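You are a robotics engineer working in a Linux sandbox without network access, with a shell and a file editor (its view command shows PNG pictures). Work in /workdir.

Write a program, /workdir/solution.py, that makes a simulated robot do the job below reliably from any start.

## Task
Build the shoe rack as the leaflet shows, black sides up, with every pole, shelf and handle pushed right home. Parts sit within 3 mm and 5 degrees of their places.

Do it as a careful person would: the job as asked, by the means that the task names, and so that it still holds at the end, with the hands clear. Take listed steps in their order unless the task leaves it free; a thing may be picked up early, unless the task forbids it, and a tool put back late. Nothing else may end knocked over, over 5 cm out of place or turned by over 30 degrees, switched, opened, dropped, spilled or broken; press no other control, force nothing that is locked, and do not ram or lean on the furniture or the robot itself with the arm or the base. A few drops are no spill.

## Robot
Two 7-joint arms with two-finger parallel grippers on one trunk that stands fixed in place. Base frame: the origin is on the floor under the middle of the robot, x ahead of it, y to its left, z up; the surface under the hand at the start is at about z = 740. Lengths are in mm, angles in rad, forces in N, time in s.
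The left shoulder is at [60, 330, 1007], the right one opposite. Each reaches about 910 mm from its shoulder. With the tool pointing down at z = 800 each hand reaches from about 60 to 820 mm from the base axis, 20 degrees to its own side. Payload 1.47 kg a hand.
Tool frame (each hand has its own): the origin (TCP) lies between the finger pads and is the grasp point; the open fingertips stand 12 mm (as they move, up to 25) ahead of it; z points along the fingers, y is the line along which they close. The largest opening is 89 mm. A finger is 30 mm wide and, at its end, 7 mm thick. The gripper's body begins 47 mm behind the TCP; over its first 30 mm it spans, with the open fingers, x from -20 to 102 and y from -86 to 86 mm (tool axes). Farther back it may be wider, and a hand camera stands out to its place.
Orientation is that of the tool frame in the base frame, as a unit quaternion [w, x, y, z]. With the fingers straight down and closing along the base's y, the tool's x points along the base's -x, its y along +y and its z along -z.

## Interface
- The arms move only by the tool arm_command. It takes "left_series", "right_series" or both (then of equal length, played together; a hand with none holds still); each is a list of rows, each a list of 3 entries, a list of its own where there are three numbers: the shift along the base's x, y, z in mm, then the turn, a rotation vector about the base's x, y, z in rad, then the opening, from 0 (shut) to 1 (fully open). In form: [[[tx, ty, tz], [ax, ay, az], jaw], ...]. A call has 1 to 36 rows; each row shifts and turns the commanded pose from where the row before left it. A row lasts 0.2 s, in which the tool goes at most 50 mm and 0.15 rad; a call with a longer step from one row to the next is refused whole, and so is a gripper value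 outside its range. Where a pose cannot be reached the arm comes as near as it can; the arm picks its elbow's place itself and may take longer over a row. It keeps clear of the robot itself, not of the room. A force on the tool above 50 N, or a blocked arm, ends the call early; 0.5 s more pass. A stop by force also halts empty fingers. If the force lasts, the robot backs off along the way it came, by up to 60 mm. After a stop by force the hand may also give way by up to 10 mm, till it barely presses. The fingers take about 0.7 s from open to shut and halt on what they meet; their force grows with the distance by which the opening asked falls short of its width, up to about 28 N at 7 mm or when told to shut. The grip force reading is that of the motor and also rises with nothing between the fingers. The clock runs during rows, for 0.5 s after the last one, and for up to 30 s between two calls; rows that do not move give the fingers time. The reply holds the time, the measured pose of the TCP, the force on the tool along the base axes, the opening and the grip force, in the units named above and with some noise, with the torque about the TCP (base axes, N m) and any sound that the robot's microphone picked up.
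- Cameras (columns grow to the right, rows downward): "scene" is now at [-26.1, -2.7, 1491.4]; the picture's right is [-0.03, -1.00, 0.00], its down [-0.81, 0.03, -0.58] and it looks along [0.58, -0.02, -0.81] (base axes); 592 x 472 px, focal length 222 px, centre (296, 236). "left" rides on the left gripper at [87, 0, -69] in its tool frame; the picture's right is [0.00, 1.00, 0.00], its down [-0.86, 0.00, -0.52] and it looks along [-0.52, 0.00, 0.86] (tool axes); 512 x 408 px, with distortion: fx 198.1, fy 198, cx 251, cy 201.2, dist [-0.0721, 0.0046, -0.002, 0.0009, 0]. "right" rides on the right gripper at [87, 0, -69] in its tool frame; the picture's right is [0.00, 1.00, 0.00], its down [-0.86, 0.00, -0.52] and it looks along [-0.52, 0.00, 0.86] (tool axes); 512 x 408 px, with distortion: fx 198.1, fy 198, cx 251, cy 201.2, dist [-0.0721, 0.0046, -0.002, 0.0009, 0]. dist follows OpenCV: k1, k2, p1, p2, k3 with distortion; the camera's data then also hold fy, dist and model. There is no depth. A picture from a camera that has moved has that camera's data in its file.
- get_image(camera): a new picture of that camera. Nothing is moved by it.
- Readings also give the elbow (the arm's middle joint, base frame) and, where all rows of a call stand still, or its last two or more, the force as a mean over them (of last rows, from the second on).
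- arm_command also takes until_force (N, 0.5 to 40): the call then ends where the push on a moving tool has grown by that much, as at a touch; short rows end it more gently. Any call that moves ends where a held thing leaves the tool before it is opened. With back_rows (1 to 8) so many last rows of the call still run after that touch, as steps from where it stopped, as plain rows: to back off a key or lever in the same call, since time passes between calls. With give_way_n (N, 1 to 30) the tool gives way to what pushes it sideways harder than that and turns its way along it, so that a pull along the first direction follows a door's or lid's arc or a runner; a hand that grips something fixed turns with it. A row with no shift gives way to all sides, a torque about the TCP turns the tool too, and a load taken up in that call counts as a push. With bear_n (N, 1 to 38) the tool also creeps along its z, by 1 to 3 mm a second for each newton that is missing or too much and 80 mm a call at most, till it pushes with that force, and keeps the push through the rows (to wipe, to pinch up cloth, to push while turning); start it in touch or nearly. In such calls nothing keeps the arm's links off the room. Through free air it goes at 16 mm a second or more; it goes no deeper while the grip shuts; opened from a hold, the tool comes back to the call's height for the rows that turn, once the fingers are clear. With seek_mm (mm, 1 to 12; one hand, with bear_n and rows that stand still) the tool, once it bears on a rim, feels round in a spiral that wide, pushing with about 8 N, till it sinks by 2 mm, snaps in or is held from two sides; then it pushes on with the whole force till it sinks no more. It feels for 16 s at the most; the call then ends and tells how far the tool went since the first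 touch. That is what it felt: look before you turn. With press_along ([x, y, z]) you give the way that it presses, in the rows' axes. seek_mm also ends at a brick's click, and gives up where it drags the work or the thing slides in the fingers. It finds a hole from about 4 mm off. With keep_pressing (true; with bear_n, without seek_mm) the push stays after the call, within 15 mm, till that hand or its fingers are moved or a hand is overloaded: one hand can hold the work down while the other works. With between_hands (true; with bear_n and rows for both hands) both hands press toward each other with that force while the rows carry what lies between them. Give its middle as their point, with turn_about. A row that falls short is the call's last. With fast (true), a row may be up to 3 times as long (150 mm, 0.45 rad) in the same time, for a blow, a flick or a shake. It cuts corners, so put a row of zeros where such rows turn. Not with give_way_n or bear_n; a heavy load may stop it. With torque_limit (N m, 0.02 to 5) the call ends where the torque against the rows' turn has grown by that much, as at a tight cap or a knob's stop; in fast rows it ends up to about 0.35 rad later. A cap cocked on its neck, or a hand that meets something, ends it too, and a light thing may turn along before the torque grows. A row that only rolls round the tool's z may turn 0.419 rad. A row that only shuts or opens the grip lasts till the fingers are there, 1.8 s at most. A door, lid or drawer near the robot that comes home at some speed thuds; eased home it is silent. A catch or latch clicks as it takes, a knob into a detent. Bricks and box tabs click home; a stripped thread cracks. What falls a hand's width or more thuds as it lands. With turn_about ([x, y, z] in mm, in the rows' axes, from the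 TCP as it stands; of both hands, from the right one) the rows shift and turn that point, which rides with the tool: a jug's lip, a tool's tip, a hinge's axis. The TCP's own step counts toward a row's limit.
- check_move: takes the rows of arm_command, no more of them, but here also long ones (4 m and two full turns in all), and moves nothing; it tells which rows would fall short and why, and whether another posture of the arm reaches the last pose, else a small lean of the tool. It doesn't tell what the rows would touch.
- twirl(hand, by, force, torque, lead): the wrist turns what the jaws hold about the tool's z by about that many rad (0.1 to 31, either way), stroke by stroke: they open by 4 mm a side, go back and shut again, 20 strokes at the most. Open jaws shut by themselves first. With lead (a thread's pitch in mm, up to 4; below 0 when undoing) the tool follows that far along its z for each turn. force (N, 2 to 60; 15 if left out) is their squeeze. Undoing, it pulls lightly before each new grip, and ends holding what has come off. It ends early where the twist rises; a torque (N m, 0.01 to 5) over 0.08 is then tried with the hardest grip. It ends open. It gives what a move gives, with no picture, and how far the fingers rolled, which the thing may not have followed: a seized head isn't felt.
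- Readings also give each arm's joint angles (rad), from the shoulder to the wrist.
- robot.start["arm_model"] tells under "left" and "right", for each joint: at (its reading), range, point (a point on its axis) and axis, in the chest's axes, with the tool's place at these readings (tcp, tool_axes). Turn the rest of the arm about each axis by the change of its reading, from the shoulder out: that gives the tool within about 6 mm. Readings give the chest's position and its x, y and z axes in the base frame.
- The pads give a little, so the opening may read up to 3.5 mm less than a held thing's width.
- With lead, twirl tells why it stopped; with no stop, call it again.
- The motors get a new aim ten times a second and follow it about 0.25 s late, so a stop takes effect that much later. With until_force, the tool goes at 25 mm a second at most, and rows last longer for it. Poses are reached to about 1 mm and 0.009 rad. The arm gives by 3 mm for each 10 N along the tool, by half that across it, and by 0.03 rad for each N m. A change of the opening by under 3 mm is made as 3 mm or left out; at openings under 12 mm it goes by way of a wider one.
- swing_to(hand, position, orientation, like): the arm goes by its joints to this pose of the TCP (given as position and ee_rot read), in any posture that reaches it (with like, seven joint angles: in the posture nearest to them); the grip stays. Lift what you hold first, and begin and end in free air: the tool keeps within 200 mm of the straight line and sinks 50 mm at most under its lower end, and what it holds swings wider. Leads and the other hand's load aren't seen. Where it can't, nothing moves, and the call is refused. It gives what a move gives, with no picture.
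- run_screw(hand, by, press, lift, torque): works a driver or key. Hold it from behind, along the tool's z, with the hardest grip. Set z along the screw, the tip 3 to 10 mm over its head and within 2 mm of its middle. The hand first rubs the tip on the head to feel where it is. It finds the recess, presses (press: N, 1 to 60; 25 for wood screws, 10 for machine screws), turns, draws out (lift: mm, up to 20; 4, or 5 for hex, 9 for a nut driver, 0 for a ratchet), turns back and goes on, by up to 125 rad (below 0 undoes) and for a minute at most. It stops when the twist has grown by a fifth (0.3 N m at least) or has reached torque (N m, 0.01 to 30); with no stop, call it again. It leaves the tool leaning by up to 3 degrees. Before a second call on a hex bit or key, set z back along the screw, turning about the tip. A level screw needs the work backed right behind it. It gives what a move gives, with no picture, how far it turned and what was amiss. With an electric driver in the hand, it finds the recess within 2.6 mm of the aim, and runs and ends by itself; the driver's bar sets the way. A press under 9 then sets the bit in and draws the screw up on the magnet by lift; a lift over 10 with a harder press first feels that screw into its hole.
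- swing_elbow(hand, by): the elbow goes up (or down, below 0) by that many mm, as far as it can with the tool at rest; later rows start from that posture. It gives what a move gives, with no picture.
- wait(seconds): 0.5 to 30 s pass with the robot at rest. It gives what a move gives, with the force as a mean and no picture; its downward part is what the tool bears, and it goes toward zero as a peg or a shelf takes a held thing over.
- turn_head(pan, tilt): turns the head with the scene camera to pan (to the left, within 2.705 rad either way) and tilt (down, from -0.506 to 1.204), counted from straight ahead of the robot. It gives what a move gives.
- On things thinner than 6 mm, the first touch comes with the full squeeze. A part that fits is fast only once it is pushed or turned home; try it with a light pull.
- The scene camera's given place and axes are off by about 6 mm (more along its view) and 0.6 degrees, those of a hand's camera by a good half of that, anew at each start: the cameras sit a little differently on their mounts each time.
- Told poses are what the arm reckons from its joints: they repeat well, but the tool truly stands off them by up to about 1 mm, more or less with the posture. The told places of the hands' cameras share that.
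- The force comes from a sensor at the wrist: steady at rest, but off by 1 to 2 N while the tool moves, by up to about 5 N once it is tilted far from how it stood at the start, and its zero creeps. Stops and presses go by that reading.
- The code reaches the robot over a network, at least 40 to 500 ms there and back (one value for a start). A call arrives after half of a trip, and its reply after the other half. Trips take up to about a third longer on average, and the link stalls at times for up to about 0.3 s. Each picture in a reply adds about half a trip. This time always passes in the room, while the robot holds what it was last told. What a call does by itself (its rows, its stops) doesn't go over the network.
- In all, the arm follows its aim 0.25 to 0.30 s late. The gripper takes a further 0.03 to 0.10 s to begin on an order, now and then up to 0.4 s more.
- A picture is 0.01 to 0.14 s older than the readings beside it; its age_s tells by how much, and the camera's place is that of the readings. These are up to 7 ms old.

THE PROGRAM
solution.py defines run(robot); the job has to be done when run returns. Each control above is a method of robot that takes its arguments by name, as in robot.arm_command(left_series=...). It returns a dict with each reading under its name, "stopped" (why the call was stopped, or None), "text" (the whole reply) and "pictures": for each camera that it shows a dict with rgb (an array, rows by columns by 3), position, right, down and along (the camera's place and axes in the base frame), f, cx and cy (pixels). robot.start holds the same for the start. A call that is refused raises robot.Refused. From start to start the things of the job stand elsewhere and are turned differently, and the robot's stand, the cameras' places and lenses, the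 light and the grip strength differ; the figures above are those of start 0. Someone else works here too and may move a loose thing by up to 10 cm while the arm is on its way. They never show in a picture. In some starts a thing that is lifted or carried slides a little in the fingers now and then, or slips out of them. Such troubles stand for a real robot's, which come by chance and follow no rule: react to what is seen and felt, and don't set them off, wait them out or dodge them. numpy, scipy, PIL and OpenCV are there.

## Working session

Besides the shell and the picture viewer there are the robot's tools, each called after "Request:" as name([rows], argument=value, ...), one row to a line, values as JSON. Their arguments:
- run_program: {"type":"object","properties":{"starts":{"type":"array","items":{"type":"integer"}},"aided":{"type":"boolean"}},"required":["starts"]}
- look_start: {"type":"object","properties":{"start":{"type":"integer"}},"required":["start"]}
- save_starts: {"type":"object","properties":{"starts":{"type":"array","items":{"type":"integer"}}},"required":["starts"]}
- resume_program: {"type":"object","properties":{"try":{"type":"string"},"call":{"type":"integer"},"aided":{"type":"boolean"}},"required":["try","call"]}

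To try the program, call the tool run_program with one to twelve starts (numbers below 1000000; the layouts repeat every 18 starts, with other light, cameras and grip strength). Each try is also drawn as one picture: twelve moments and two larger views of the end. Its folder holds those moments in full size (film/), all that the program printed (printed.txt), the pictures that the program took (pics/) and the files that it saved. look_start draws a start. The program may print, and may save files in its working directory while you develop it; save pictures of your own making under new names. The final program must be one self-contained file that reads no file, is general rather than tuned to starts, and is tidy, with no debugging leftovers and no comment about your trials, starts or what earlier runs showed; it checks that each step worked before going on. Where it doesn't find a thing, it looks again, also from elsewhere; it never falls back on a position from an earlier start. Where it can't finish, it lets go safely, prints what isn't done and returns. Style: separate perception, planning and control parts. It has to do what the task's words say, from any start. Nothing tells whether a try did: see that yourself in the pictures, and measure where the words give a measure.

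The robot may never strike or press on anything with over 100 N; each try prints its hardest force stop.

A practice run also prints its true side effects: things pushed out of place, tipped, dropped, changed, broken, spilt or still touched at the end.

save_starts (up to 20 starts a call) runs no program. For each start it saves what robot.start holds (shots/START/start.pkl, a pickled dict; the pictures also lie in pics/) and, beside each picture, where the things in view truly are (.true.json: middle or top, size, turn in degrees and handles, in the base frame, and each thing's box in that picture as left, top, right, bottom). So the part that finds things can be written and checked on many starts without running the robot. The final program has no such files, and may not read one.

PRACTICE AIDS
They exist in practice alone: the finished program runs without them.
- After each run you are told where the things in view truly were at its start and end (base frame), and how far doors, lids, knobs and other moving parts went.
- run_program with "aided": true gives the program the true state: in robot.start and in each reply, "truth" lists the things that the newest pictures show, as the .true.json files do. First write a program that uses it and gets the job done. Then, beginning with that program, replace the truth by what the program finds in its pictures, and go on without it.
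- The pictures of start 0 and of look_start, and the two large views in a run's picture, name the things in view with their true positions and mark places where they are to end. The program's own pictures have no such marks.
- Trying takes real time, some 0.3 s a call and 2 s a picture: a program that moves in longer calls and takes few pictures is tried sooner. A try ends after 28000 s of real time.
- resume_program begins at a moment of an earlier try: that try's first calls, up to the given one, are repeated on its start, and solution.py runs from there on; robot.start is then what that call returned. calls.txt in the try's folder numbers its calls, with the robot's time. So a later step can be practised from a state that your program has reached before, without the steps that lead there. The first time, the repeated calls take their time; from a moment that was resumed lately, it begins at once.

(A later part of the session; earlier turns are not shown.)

View /workdir/tmp/o.png

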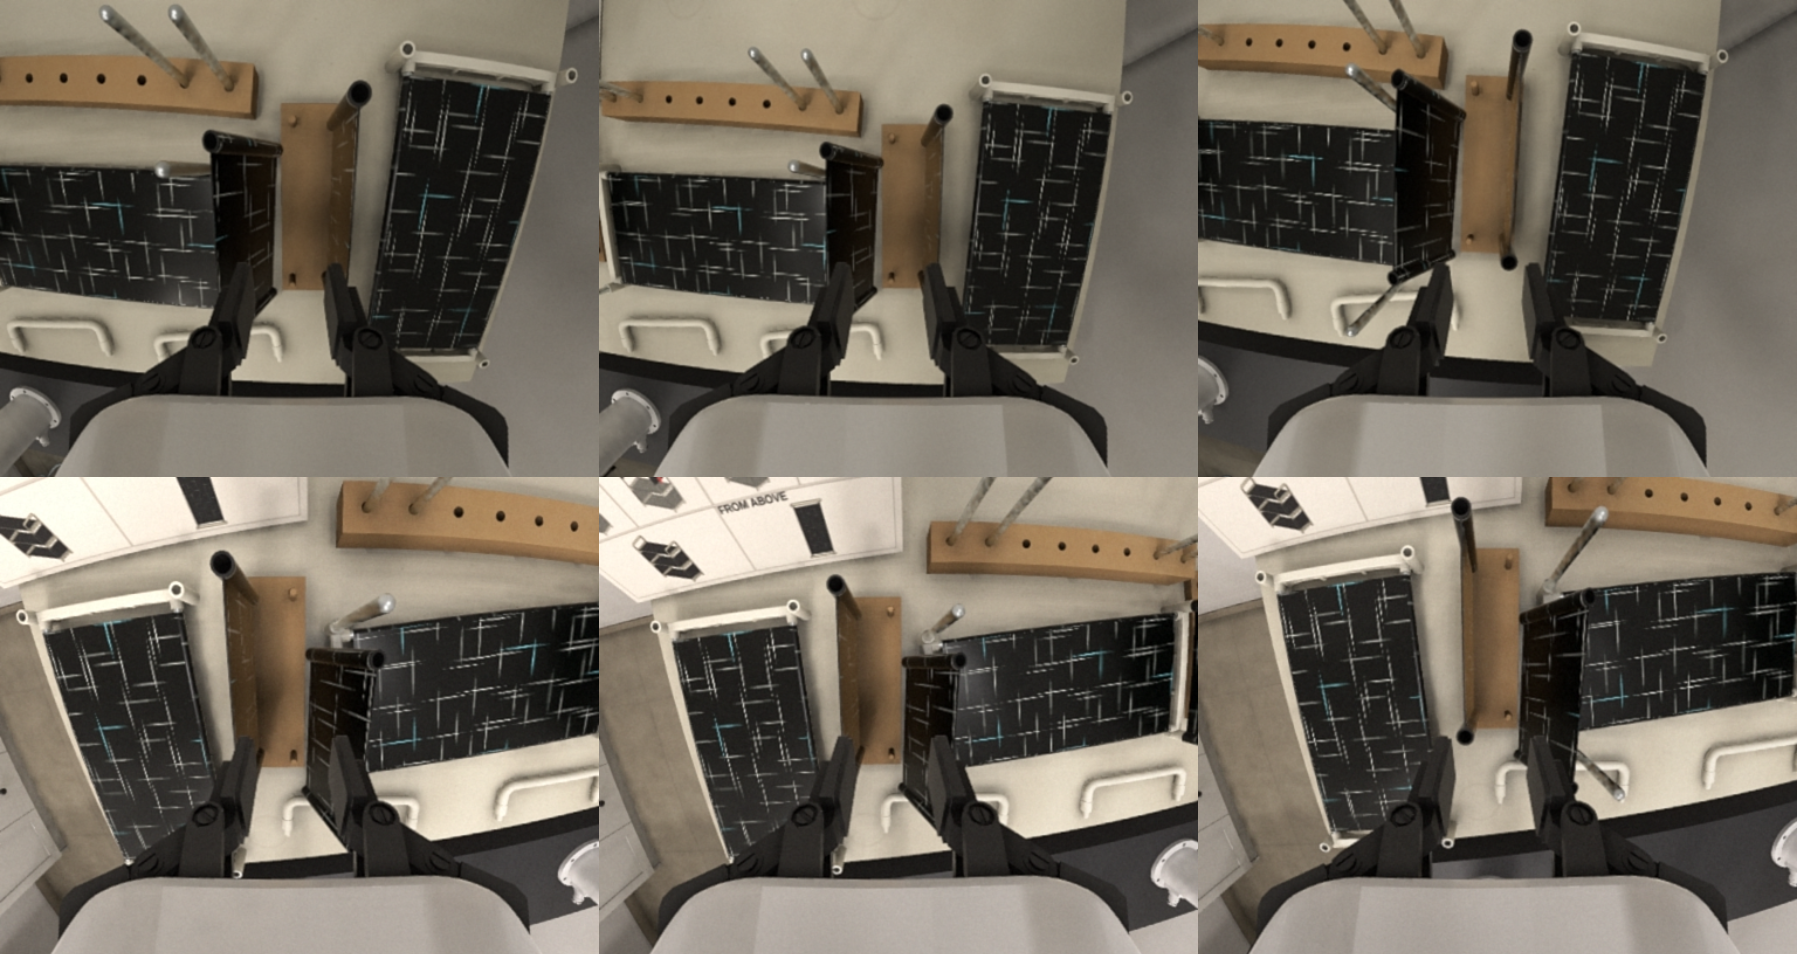

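```bash
cd /workdir; wc -l src/*.py tools/*.py; cat src/a_head.py; cat tools/mk.py
```

```text
  159 src/a_head.py
  439 src/b_see.py
  252 src/c_plan.py
  182 src/d_move.py
  105 src/dev.py
  626 src/e_job.py
    5 src/f_run.py
   40 tools/cam.py
   61 tools/explib.py
   12 tools/kin.py
   10 tools/layouts.py
   15 tools/lg.py
   13 tools/mk.py
   15 tools/sim.py
   31 tools/t.py
   15 tools/up.py
 1980 total
"""Builds a three-tier shoe rack with two arms.

The file has four parts: perception (finding parts in pictures), planning (choosing hand poses that
can be reached and keep clear), control (moving, gripping and pressing) and the job itself.
Lengths are in mm, angles in rad and forces in N. A pose is a 4 x 4 matrix.
"""
import contextlib
import functools
import itertools

import cv2
import numpy as np
from scipy.optimize import least_squares
from scipy.spatial.transform import Rotation

HANDS = ("left", "right")
SIDE = {"left": 1, "right": -1}
OTHER = {"left": "right", "right": "left"}
AHEAD, LEFT, UP = np.eye(3)
DEG = np.pi / 180

# Sizes of the parts.
TABLE_Z = 740.0
HALF_SPAN = 101.5        # from the middle of a rack's end to a socket; panels and handles match it
HALF_LENGTH = 203.0      # from the middle of a shelf to an end bar
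SHELF_HEIGHT = 46.0
SOCKET_BORE = 5.25
SOCKET_DEPTH = 16.5
CLOTH_TOP = 30.0
END_BAR_TOP = 33.0
END_BAR_WIDTH = 12.0
POLE_LENGTH = 158.0
POLE_RADIUS = 5.0
PANEL_HEIGHT = 120.0
SLEEVE_BORE = 7.5
SLEEVE_RADIUS = 9.5
HANDLE_HEIGHT = 53.0     # from the collars' seats to the middle of the bar
HANDLE_RADIUS = 7.5
HANDLE_BEND = 20.0
COLLAR_RADIUS = 8.5
COLLAR_LENGTH = 20.5
PEG_LENGTH = 16.0
BLOCK_SIZE = (50.0, 400.0, 38.0)
BLOCK_FLOOR = 6.0
HOLE_PITCH = 50.0
HOLE_RADIUS = 5.5
STAND_SIZE = (250.0, 80.0, 12.0)
PANEL_PITCH = 50.0
LEAFLET_SIZE = (10.0, 480.0, 300.0)
LEAFLET_LEAN = 25 * DEG
TIER = SHELF_HEIGHT + POLE_LENGTH - 2 * SOCKET_DEPTH


class Mishap(Exception):
    """Something went otherwise than planned; the step may still be done by trying again."""


class Miss(Mishap):
    """A part did not find its way onto the rack."""


class Slip(Mishap):
    """A part has left the hand."""


# ======================================================================================
# Geometry
# ======================================================================================

def unit(v):
    v = np.asarray(v, float)
    return v / np.maximum(np.linalg.norm(v, axis=-1, keepdims=True), 1e-9)


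def shift(*offset):
    pose = np.eye(4)
    pose[:3, 3] = np.hstack(offset)
    return pose


def turn(rotation_vector, about=(0, 0, 0)):
    pose = np.eye(4)
    pose[:3, :3] = Rotation.from_rotvec(rotation_vector).as_matrix()
    pose[:3, 3] = about - pose[:3, :3] @ about
    return pose


def frame(origin, z, x):
    """The pose at origin with this z axis and its x axis as near to x as can be."""
    z = unit(z)
    y = unit(np.cross(z, x))
    pose = shift(origin)
    pose[:3, :3] = np.column_stack([np.cross(y, z), y, z])
    return pose


def level(origin, yaw):
    return shift(origin) @ turn(yaw * UP)


def nudge(pose, step, pivot=(0, 0, 0)):
    """The pose after a small shift and a turn about a pivot, all given in its own axes."""
    return pose @ shift(step[:3]) @ turn(step[3:], pivot)


def inverse(pose):
    return np.linalg.inv(pose)


def place(pose, points):
    return np.asarray(points, float) @ pose[:3, :3].T + pose[:3, 3]


def origin_of(pose):
    return pose[:3, 3].copy()


def yaw_of(pose):
    return np.arctan2(pose[1, 0], pose[0, 0])


def moved_to(pose, origin):
    return shift(origin - pose[:3, 3]) @ pose


def difference(start, end):
    """The shift and the turn, in base axes, that lead from one pose to another."""
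    return end[:3, 3] - start[:3, 3], Rotation.from_matrix(end[:3, :3] @ start[:3, :3].T).as_rotvec()


def blend(start, end, share):
    offset, rotation = difference(start, end)
    return shift(share * offset) @ turn(share * rotation, start[:3, 3]) @ start


def spaced(a, b, step):
    """Points from a to b, about step apart."""
    count = int(np.linalg.norm(np.subtract(b, a)) / step) + 2
    return np.linspace(a, b, count)


def corner(x_sign, y_sign, z=SHELF_HEIGHT):
    """A socket's place in the frame of a shelf: x across it, y along it, z up from its feet."""
    return np.array([x_sign * HALF_SPAN, y_sign * HALF_LENGTH, z])


def shelf_between(near, far, near_side, across):
    """The pose of a shelf from the middles of its ends, at socket height, and the direction across it."""
    along = unit(near - far) * near_side
    return frame(near, np.cross(across, along), np.cross(along, np.cross(across, along))) @ shift(-corner(0, near_side))


def hole_in_block(hole, z=BLOCK_SIZE[2]):
    """A hole's place in the frame of the block; the holes are counted from the left."""
    return np.array([0, (3.5 - hole) * HOLE_PITCH, z])


CORNERS = list(itertools.product((-1, 1), (1, -1)))

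#!/usr/bin/env python3
"""mk.py final | mk.py [resume=RUN:STEP] [stop=N] [truth=pole,shelf]"""
import sys,pickle,glob,types
src=''.join(open(f'/workdir/src/{p}.py').read() for p in ('a_head','b_see','c_plan','d_move','e_job','f_run'))
if 'final' not in sys.argv:
    o=dict(a.split('=') for a in sys.argv[1:]); res=None
    if 'resume' in o:
        r,s=o['resume'].split(':'); r=r.split('.'); d=glob.glob('/workdir/runs/%03d_start%s'%(int(r[0]),r[1] if len(r)>1 else '*'))[0]; res='%s/s%02d.pkl'%(d,int(s))
        print('try',d.split('/')[-1],'call',pickle.load(open(res,'rb'))['n'])
    src+='\nRESUME=%r\nSTOP=%s\nTRUTH=%r\n'%(res,o.get('stop','None'),o.get('truth','').split(',') if 'truth' in o else None)+open('/workdir/src/dev.py').read()
    if 'extra' in o: src+=open(o['extra']).read()
open('/workdir/solution.py','w').write(src)
compile(src,'solution.py','exec')
```

```bash
cd /workdir; cat src/b_see.py | head -420
```

```text
# ======================================================================================
# Perception
# ======================================================================================

LIGHT, WOOD = 0, 1


class View:
    """A picture with its camera: samples brightness and wood colour at points in space."""

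    def __init__(self, picture, pose=None):
        self.pose = self.told_pose(picture) if pose is None else pose
        self.focal = np.array([picture["f"], picture.get("fy", picture["f"])], np.float32)
        self.centre = np.array([picture["cx"], picture["cy"]], np.float32)
        self.distortion = [float(k) for k in picture.get("dist", np.zeros(5))]
        rgb = np.asarray(picture["rgb"], np.float32)
        light = rgb.mean(axis=2)
        bright = np.percentile(light, 85)
        white = np.median(rgb[light > 0.8 * bright], axis=0)
        smooth = cv2.GaussianBlur(rgb / white, (0, 0), 0.7)
        wood = (smooth[..., 0] - smooth[..., 2]) / (smooth[..., 0] + smooth[..., 2] + 0.15)
        self.layers = np.dstack([light / bright, 2 * wood]).astype(np.float32)

    @staticmethod
    def told_pose(picture):
        return frame(picture["position"], picture["along"], picture["right"])

    @property
    def eye(self):
        return origin_of(self.pose)

    def project(self, points):
        """Pixel positions of points; far outside the picture for those behind the camera."""
        local = (np.asarray(points, np.float32) - self.eye.astype(np.float32)) @ self.pose[:3, :3].astype(np.float32)
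        depth = np.maximum(local[..., 2], 1e-2)
        x, y = np.clip(local[..., 0] / depth, -2.4, 2.4), np.clip(local[..., 1] / depth, -2.4, 2.4)
        k1, k2, p1, p2, k3 = self.distortion
        r2 = x * x + y * y
        gain = 1 + r2 * (k1 + r2 * (k2 + r2 * k3)) + 2 * (p1 * y + p2 * x)
        return np.stack([x * gain + p2 * r2, y * gain + p1 * r2], axis=-1) * self.focal + self.centre

    def sample(self, pixels, layer):
        """Values at rows of pixel positions, from the layer named for each row; NaN where unseen."""
        pixels = np.ascontiguousarray(pixels, np.float32)
        values = cv2.remap(self.layers, pixels, None, cv2.INTER_LINEAR, borderValue=(np.nan, np.nan))
        return np.where(np.reshape(layer, (-1, 1)) == WOOD, values[..., WOOD], values[..., LIGHT])

    def hide(self, points):
        """Leaves out the part of the picture that a convex body with these corners covers."""
        hull = cv2.convexHull(np.round(self.project(points)).astype(np.int32))
        cv2.fillConvexPoly(self.layers, hull, (np.nan, np.nan))

    def hide_gripper(self, tool, opening):
        tip = fingertip_reach(opening)
        for sign in (1, -1):
            for half_width, part in ((15.5, [(0, tip), (8, tip), (0, tip - 45), (8, tip - 45)]),
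                                     (9, [(0, tip - 14), (14, tip - 14), (0, tip - 45), (18, tip - 45)]),
                                     (13, [(0, tip - 42), (22, tip - 42), (-5, -50), (48, -50), (48, -43)])):
                points = [(x, sign * max(opening / 2 + y, 0), z) for y, z in part for x in (-half_width, half_width)]
                self.hide(place(tool, points))
        for y in range(-90, 90, 20):
            self.hide(place(tool, list(itertools.product((-22, 22), (y, y + 20), (-46, -70)))))


def fingertip_reach(opening):
    """How far the fingertips stand ahead of the TCP."""
    return 24 - 12 * (opening / 89) ** 2


# An outline is an array with a row for each bit of edge: its place, the direction in which the
# picture gets brighter (or more wood-coloured) across it, and the layer that shows it.

def edges(points, directions, layer=LIGHT):
    points, directions = np.broadcast_arrays(points, unit(directions))
    return np.column_stack([points, directions, np.full(len(points), layer)])


def ring_edges(centre, radius, count=20, layer=LIGHT):
    """A level circle that is darker inside."""
    angles = np.arange(count) * 2 * np.pi / count
    outward = np.column_stack([np.cos(angles), np.sin(angles), 0 * angles])
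    return edges(centre + radius * outward, outward, layer)


def tube_edges(a, b, radius, eye, bright, step=6):
    points = spaced(a, b, step)
    across = unit(np.cross(np.subtract(b, a), points - eye))
    sense = -1 if bright else 1
    return np.vstack([edges(points + s * radius * across, sense * s * across) for s in (1, -1)])


def dome_edges(centre, axis, radius, eye, bright, count=9):
    """The rounded end of a tube that points along axis."""
    across = unit(np.cross(axis, centre - eye))
    forward = unit(np.cross(centre - eye, across))
    angles = np.linspace(0.15, np.pi - 0.15, count)[:, None]
    outward = np.cos(angles) * across + np.sin(angles) * forward
    return edges(centre + radius * outward, -outward if bright else outward)


def board_outline(size, eye, step=16):
    """The silhouette of a wooden box that stands on its frame's origin."""
    rows = []
    for axis, sign in itertools.product((0, 1), (1, -1)):
        outward, along = sign * np.eye(3)[axis], np.eye(3)[1 - axis]
        facing = eye @ outward > size[axis] / 2
        middle = outward * size[axis] / 2 + (0 if facing else size[2]) * UP
        half = along * (size[1 - axis] / 2 - 5)
        rows.append(edges(spaced(middle - half, middle + half, min(step, size[1 - axis] / 6)), -outward, WOOD))
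    return np.vstack(rows)


def block_outline(eye, empty_holes=()):
    holes = [ring_edges(hole_in_block(hole), HOLE_RADIUS) for hole in empty_holes]
    return np.vstack([board_outline(BLOCK_SIZE, eye)] + holes)


def pole_tops_outline(eye, full_holes):
    """The block with the rounded tops of its poles, which mirror no wood."""
    tops = [hole_in_block(hole, BLOCK_FLOOR + POLE_LENGTH - POLE_RADIUS) for hole in full_holes]
    return np.vstack([board_outline(BLOCK_SIZE, eye)] + [ring_edges(top, POLE_RADIUS, 8, WOOD) for top in tops])


def stand_outline(eye):
    return board_outline(STAND_SIZE, eye)


def cloth_outline(eye):
    rows = []
    for sign in (1, -1):
        rows.append(edges(spaced((-85, sign * 183.5, CLOTH_TOP), (85, sign * 183.5, CLOTH_TOP), 12), sign * LEFT))
        rod = tube_edges((sign * 91, -172, 24), (sign * 91, 172, 24), 6, eye, bright=False, step=20)
        rows.append(rod[rod[:, 3] * sign > 0])
    return np.vstack(rows)


def end_bar_outline(side, step):
    ys = {edge: side * HALF_LENGTH + edge * END_BAR_WIDTH / 2 for edge in (1, -1)}
    return np.vstack([edges(spaced((-78, y, END_BAR_TOP), (78, y, END_BAR_TOP), step), -edge * LEFT) for edge, y in ys.items()])


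def shelf_outline(eye, open_sockets=()):
    rings = [ring_edges(corner(*signs), SOCKET_BORE) for signs in open_sockets]
    return np.vstack([cloth_outline(eye), end_bar_outline(1, 12), end_bar_outline(-1, 12)] + rings)


def rack_end_outline(eye, side, fitted):
    """The cloth's long edges in one half of a shelf, with the end bar and the panel or handle that stands there."""
    cloth = cloth_outline(eye)
    rows = [cloth[(cloth[:, 1] * side > -40) & (np.abs(cloth[:, 1]) < 180)]]
    if fitted == "panel":
        rows += [tube_edges(corner(x, side, SHELF_HEIGHT + 45), corner(x, side, SHELF_HEIGHT + PANEL_HEIGHT),
                            SLEEVE_RADIUS, eye, bright=False) for x in (1, -1)]
    else:
        rows.append(end_bar_outline(side, 8))
    if fitted == "handle":
        bar = [corner(x, side, SHELF_HEIGHT + HANDLE_HEIGHT) for x in (0.6, -0.6)]
        rows.append(tube_edges(*bar, HANDLE_RADIUS, eye, bright=True, step=4))
    return np.vstack(rows)


def half_handle_outline(eye, leg):
    """In a handle's frame, x leads from between the collars' seats to the bar, and y along the bar."""
    y = leg * HALF_SPAN
    parts = ((POLE_RADIUS - PEG_LENGTH, -5, POLE_RADIUS), (2, COLLAR_LENGTH - 2, COLLAR_RADIUS),
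             (COLLAR_LENGTH + 3, HANDLE_HEIGHT - HANDLE_BEND, HANDLE_RADIUS))
    rows = [tube_edges((start, y, 0), (end, y, 0), radius, eye, True, 3) for start, end, radius in parts]
    rows.append(tube_edges((HANDLE_HEIGHT, leg * 3, 0), (HANDLE_HEIGHT, y - leg * HANDLE_BEND, 0), HANDLE_RADIUS, eye, True, 5))
    return np.vstack(rows + [dome_edges(np.array([POLE_RADIUS - PEG_LENGTH, y, 0]), -AHEAD, POLE_RADIUS, eye, True)])


def handle_outline(eye):
    return np.vstack([half_handle_outline(eye, leg) for leg in (1, -1)])


def search(view, outline, poses, width, contrast=0.12):
    """Scores each pose by how clearly the outline shows there, width mm to either side of its edges."""
    rows = outline(place(inverse(poses[len(poses) // 2]), view.eye))
    scores = []
    for batch in np.array_split(np.asarray(poses, np.float32), len(poses) // 2000 + 1):
        sides = []
        for sense in (1, -1):
            points = np.column_stack([rows[:, :3] + sense * width * rows[:, 3:6], np.ones(len(rows))])
            placed = (points.astype(np.float32) @ batch[:, :3].reshape(-1, 4).T).reshape(len(rows), -1, 3)
            sides.append(view.sample(view.project(placed), rows[:, 6]))
        scores.append(np.nan_to_num(np.tanh((sides[0] - sides[1]) / contrast)).mean(axis=0))
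    return np.concatenate(scores)


def poses_around(pose, reach, step, yaw_reach=0.0, yaw_step=1.0):
    """A grid of poses shifted in a pose's own xy plane and turned about its z."""
    def grid(limit, stride):
        return np.arange(-int(limit / stride), int(limit / stride) + 1) * stride

    xs, ys = (grid(limit, step) for limit in np.broadcast_to(reach, 2))
    offsets = np.array(list(itertools.product(xs, ys, [0]))) @ pose[:3, :3].T
    turned = np.array([pose @ turn(yaw * UP) for yaw in grid(yaw_reach, yaw_step)])
    poses = np.repeat(turned[:, None], len(offsets), axis=1)
    poses[:, :, :3, 3] += offsets
    return poses.reshape(-1, 4, 4)


def best_pose(view, outline, poses, width, contrast=0.12):
    scores = search(view, outline, poses, width, contrast)
    return poses[np.argmax(scores)], float(scores.max())


def measure_edges(view, rows, pose, reach):
    """For each bit of edge: its place, its normal in the picture, the offset (px) and strength found."""
    points = place(pose, rows[:, :3])
    pixels = view.project(points)
    normals = rows[:, 3:6] @ pose[:3, :3].T
    across = view.project(points + 0.5 * normals) - pixels
    sight = unit(points - view.eye)
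    tangents = np.where(np.abs(rows[:, 5:6]) < 1e-9, np.cross(pose[:3, 2], normals), np.cross(sight, normals))
    along = unit(view.project(points + 0.5 * unit(tangents)) - pixels)
    across = unit(across - along * np.sum(across * along, axis=1, keepdims=True))
    offsets = np.arange(-reach - 1.5, reach + 1.51, 0.5)
    spots = pixels[:, None] + offsets[:, None] * across[:, None]
    profile = sum(view.sample(spots + k * along[:, None], rows[:, 6]) for k in (-0.7, 0, 0.7)) / 3
    seen = np.isfinite(profile).all(axis=1)
    profile = np.nan_to_num(profile)
    slope = (profile[:, 4:] + profile[:, 3:-1] - profile[:, 1:-3] - profile[:, :-4]) / 3
    offsets = offsets[2:-2]
    is_peak = (slope[:, 1:-1] >= slope[:, :-2]) & (slope[:, 1:-1] >= slope[:, 2:])
    appeal = is_peak * np.sqrt(np.maximum(slope[:, 1:-1], 0)) * np.exp(-0.5 * (offsets[1:-1] / reach) ** 2)
    peak = np.argmax(appeal, axis=1) + 1
    before, top, after = (slope[np.arange(len(rows)), peak + k] for k in (-1, 0, 1))
    found = offsets[peak] + 0.25 * np.clip((after - before) / np.maximum(2 * top - before - after, 1e-9), -1, 1)
    strength = np.where(appeal.max(axis=1) > 0, top, 0)
    return points[seen], across[seen], found[seen], strength[seen]


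def fit(view, outline, pose, spread, reaches=(4, 3, 2, 1.5, 1.5), faint=0.02, pivot=(0, 0, 0)):
    """Draws a pose onto the edges in the view.

    spread says how far the pose may be off along and about its own axes. Blur shifts all edges to
    their bright or dark side alike, so that shift is fitted too. Returns the pose and the share of
    the outline that edges back.
    """
    spread, probes = np.asarray(spread, float), np.repeat([0.5, 2e-3], 3)
    start, change, support = pose, np.zeros(7), 0.0
    for reach in reaches:
        rows = outline(place(inverse(pose), view.eye))
        points, across, offsets, strength = measure_edges(view, rows, pose, reach)
        local = place(inverse(pose), points)
        moves = [view.project(place(nudge(pose, probe, pivot), local)) - view.project(points) for probe in np.diag(probes)]
        slopes = np.column_stack([np.einsum("kni,ni->nk", moves, across) / probes * spread, np.full(len(offsets), 0.4)])
        weights = strength ** 2 / (strength ** 2 + faint ** 2)
        step, change[6] = np.zeros(7), 0
        for scale in (reach, reach / 2, reach / 2.5, reach / 2.5):
            trust = weights / (1 + ((offsets - slopes @ step) / scale) ** 2) ** 2 / 0.5 ** 2
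            step = np.linalg.solve(slopes.T * trust @ slopes + np.eye(7), slopes.T * trust @ offsets - change)
        change += step
        pose = nudge(start, change[:6] * spread, pivot)
        support = float(np.sum(weights * (np.abs(offsets - slopes @ step) < 0.8)) / len(rows))
    return pose, support


def find_on_table(view, outline, guess, reach, yaw_reach, step=6.0, contrast=0.12):
    """Searches round a guess for a thing that lies on the table. Returns its pose and a score."""
    pose, score = best_pose(view, outline, poses_around(guess, reach, step, yaw_reach, step / 150), step, contrast)
    pose, _ = best_pose(view, outline, poses_around(pose, step, step / 3, step / 150, step / 450), step / 2, contrast)
    pose, _ = fit(view, outline, pose, (3, 3, 0, 0, 0, 0.02), (3, 2, 2))
    return pose, score


def find_block(view, guess, full_holes):
    """The pose of the block, or None. Its ends may merge with a stand, so the poles settle its place lengthwise."""
    pose, score = find_on_table(view, block_outline, guess, 110, 10 * DEG, 5, 0.3)
    with_tops = functools.partial(pole_tops_outline, full_holes=full_holes)
    pose, _ = best_pose(view, with_tops, poses_around(pose, (0, 60), 1.0), 4, 0.3)
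    return fit(view, block_outline, pose, (2, 2, 0, 0, 0, 0.005), (2, 1.5))[0] if score > 0.5 else None


def find_stand(view, guess):
    """The pose of a panel stand, or None."""
    pose, score = find_on_table(view, stand_outline, guess, 70, 10 * DEG, 5, 0.3)
    return pose if score > 0.4 else None


def find_bore(view, guess, radius, reach, rim=1.6, contrast=0.15):
    """The middle of a dark, level opening near a guess and at the guess's height, or None."""
    def mouth(eye):
        return ring_edges(np.zeros(3), radius)

    pose, score = best_pose(view, mouth, poses_around(shift(guess), reach, 1.0), rim, contrast)
    if score < 0.7:
        return None
    pose, _ = best_pose(view, mouth, poses_around(pose, 2, 0.5), rim / 2, 2 * contrast)
    pose, support = fit(view, mouth, pose, (2, 2, 0, 0, 0, 0), (2, 1.5, 1.5), faint=contrast / 7.5)
    return origin_of(pose) if support > 0.65 else None


def find_sockets(view, shelf, reach, corners=CORNERS):
    """The sockets of a shelf that the view shows, by corner."""
    found = {signs: find_bore(view, place(shelf, corner(*signs)), SOCKET_BORE, reach) for signs in corners}
    return {signs: spot for signs, spot in found.items() if spot is not None}


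def find_panel(view, guess, reach):
    """The pose of the middle of an upright panel's top edge, by the mouths of its sleeves, or None."""
    local = [(-HALF_SPAN, 0, 0), (HALF_SPAN, 0, 0)]
    mouths = [find_bore(view, spot, SLEEVE_BORE, reach, 1.1, 0.04) for spot in place(guess, local)]
    if mouths[0] is None or mouths[1] is None or abs(np.linalg.norm(mouths[1] - mouths[0]) - 2 * HALF_SPAN) > 4:
        return None
    return match_level(guess, local, mouths, np.ones(2))


def match_level(pose, local, seen, weights):
    """Shifts and turns a pose about the vertical so that its local points fall on those seen."""
    placed, seen = place(pose, local), np.asarray(seen)
    middle, seen_middle = (np.average(points, axis=0, weights=weights) for points in (placed, seen))
    a, b = placed - middle, seen - seen_middle
    yaw = np.arctan2(weights @ np.cross(a, b)[:, 2], weights @ np.sum(a[:, :2] * b[:, :2], axis=1) + 1e-9)
    return shift((seen_middle - middle) * (1, 1, 0)) @ turn(yaw * UP, middle) @ pose


def settle_on_sockets(view, shelf, sockets):
    """The shelf's pose that agrees with the sockets seen; near ones count most."""
    weights = np.array([np.linalg.norm(spot - view.eye) ** -4 for spot in sockets.values()])
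    return match_level(shelf, [corner(*signs) for signs in sockets], list(sockets.values()), weights / weights.sum())


def find_shelf_outline(view, guess, reach=120, yaw_reach=15 * DEG):
    """A level shelf, by its cloth and then its end bars. Returns the pose and the share backed by edges."""
    pose, _ = find_on_table(view, cloth_outline, guess, reach, yaw_reach)
    pose, _ = best_pose(view, shelf_outline, poses_around(pose, (4, 80), 2.0, 0.01, 0.005), 2.5)
    return fit(view, shelf_outline, pose, (3, 3, 0, 0, 0, 0.02), (3, 2, 1.5))


def find_rack_end(view, guess, side, fitted):
    """A level shelf that is roughly known, by its end under the camera. Returns the pose and the share backed."""
    outline = functools.partial(rack_end_outline, side=side, fitted=fitted)
    pose, _ = best_pose(view, outline, poses_around(guess, (0, 65 if fitted == "handle" else 16), 0.5), 2.5, 0.3)
    return fit(view, outline, pose, (2, 2, 0, 0, 0, 0.005), (2, 1.5, 1.5), pivot=corner(0, side))


def find_held_shelf(view, guess, held_side):
    """The pose of a shelf that hangs by one end bar, from a view of its other end, or None."""
    far = [signs for signs in CORNERS if signs[1] != held_side]
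    outline, pivot = functools.partial(shelf_outline, open_sockets=far), corner(0, held_side, END_BAR_TOP)
    candidates = []
    for pitches in np.split(np.arange(-40, 40) * 0.005 * held_side, 10):
        steps = itertools.product(np.arange(-4.5, 4.6, 1.5), pitches, np.arange(-0.04, 0.041, 0.004))
        poses = np.array([nudge(guess, (0, y, 0, pitch, 0, yaw), pivot) for y, pitch, yaw in steps])
        pose, _ = best_pose(view, outline, poses, 2.0)
        candidates.append(fit(view, outline, pose, (1, 2, 1, 0.02, 0.01, 0.02), (3, 2, 1.5), pivot=pivot))
    for pose, _ in sorted(candidates, key=lambda candidate: -candidate[1])[:3]:
        sockets = find_sockets(view, pose, 3, far)
        if len(sockets) == 2 and abs(np.linalg.norm(np.subtract(*sockets.values())) - 2 * HALF_SPAN) < 3:
            return settle_on_sockets(view, pose, sockets)
    return None


def find_shelf(view, guess, reach=120, yaw_reach=15 * DEG):
    """A level shelf, by its outline and then its sockets. Returns the pose and the sockets, or None."""
    pose, _ = find_shelf_outline(view, guess, reach, yaw_reach)
    sockets = find_sockets(view, pose, 8)
    while len(sockets) >= 2:
        settled = settle_on_sockets(view, pose, sockets)
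        misfit = {signs: np.linalg.norm(place(settled, corner(*signs)) - spot) / np.linalg.norm(spot - view.eye)
                  for signs, spot in sockets.items()}
        worst = max(misfit, key=misfit.get)
        if misfit[worst] < 0.02:
            return settled, sockets
        del sockets[worst]
    return None


def find_handle(view, guess, reach, yaw_reach):
    """The pose of a handle that lies on the table, or None."""
    pose, score = find_on_table(view, handle_outline, guess, reach, yaw_reach, 5.0, 0.06)
    return pose if score > 0.55 else None


def shows_handle_at(view, pose, leg):
    """Whether the half of a handle with this leg shows where the pose puts it."""
    return search(view, functools.partial(half_handle_outline, leg=leg), np.array([pose]), 4.0, 0.06)[0] > 0.6


def find_held_handle(view, guess, leg):
    """The pose of a handle that is held by its bar, from one leg in front of a dark shelf, or None.

    So near the camera, any error of its mount shows. The outline may therefore shift freely, but of
    that fit only the slide along the bar is kept, and the roll round it as far as it is beyond doubt.
    """
    outline, pivot = functools.partial(half_handle_outline, leg=leg), np.array([HANDLE_HEIGHT, leg * 60, 0])
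    steps = itertools.product(np.arange(-3, 3.1, 1.5), np.arange(-16, 16.1, 1.0), np.arange(-0.4, 0.41, 0.02))
    pose, _ = best_pose(view, outline, np.array([nudge(guess, (x, y, 0, 0, roll, 0), pivot) for x, y, roll in steps]), 1.5)
    pose, support = fit(view, outline, pose, (3, 3, 3, 0.01, 0.05, 0.01), (6, 4, 3, 3, 3), pivot=pivot)
    change = inverse(guess) @ pose
    slide, roll = place(change, pivot)[1] - pivot[1], difference(np.eye(4), change)[1][1]
    roll -= np.clip(roll, -1.5 * DEG, 1.5 * DEG)
    return nudge(guess, (0, slide, 0, 0, roll, 0), pivot) if support > 0.5 else None


def solve_mount(sightings, shelf):
    """How a hand camera truly sits, from its sightings of a shelf's sockets from several poses.

    A sighting is the camera's assumed pose, a corner and the direction to it in the camera's axes.
    Returns the step from the assumed pose to the true one, the shelf's pose and the typical misfit.
    """
    def shelf_at(values):
        return nudge(shelf, (values[6], values[7], 0, 0, 0, values[8]))

    def misfits(values):
        gaps = []
        for camera, signs, direction in sightings:
            spot = place(inverse(nudge(camera, values[:6])) @ shelf_at(values), corner(*signs))
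            gaps.append((unit(spot) - direction) * 250)
        return np.concatenate(gaps + [values[:3] / 12, values[3:6] / 0.02])

    result = least_squares(misfits, np.zeros(9), loss="cauchy", f_scale=0.7, x_scale=[1, 1, 1] + [4e-3] * 3 + [1, 1, 4e-3])
    return result.x[:6], shelf_at(result.x), float(np.median(np.linalg.norm(result.fun[:-6].reshape(-1, 3), axis=1)))


class Cameras:
    """Takes pictures. A hand camera's pose is the hand's pose with the camera's mount on it."""
```

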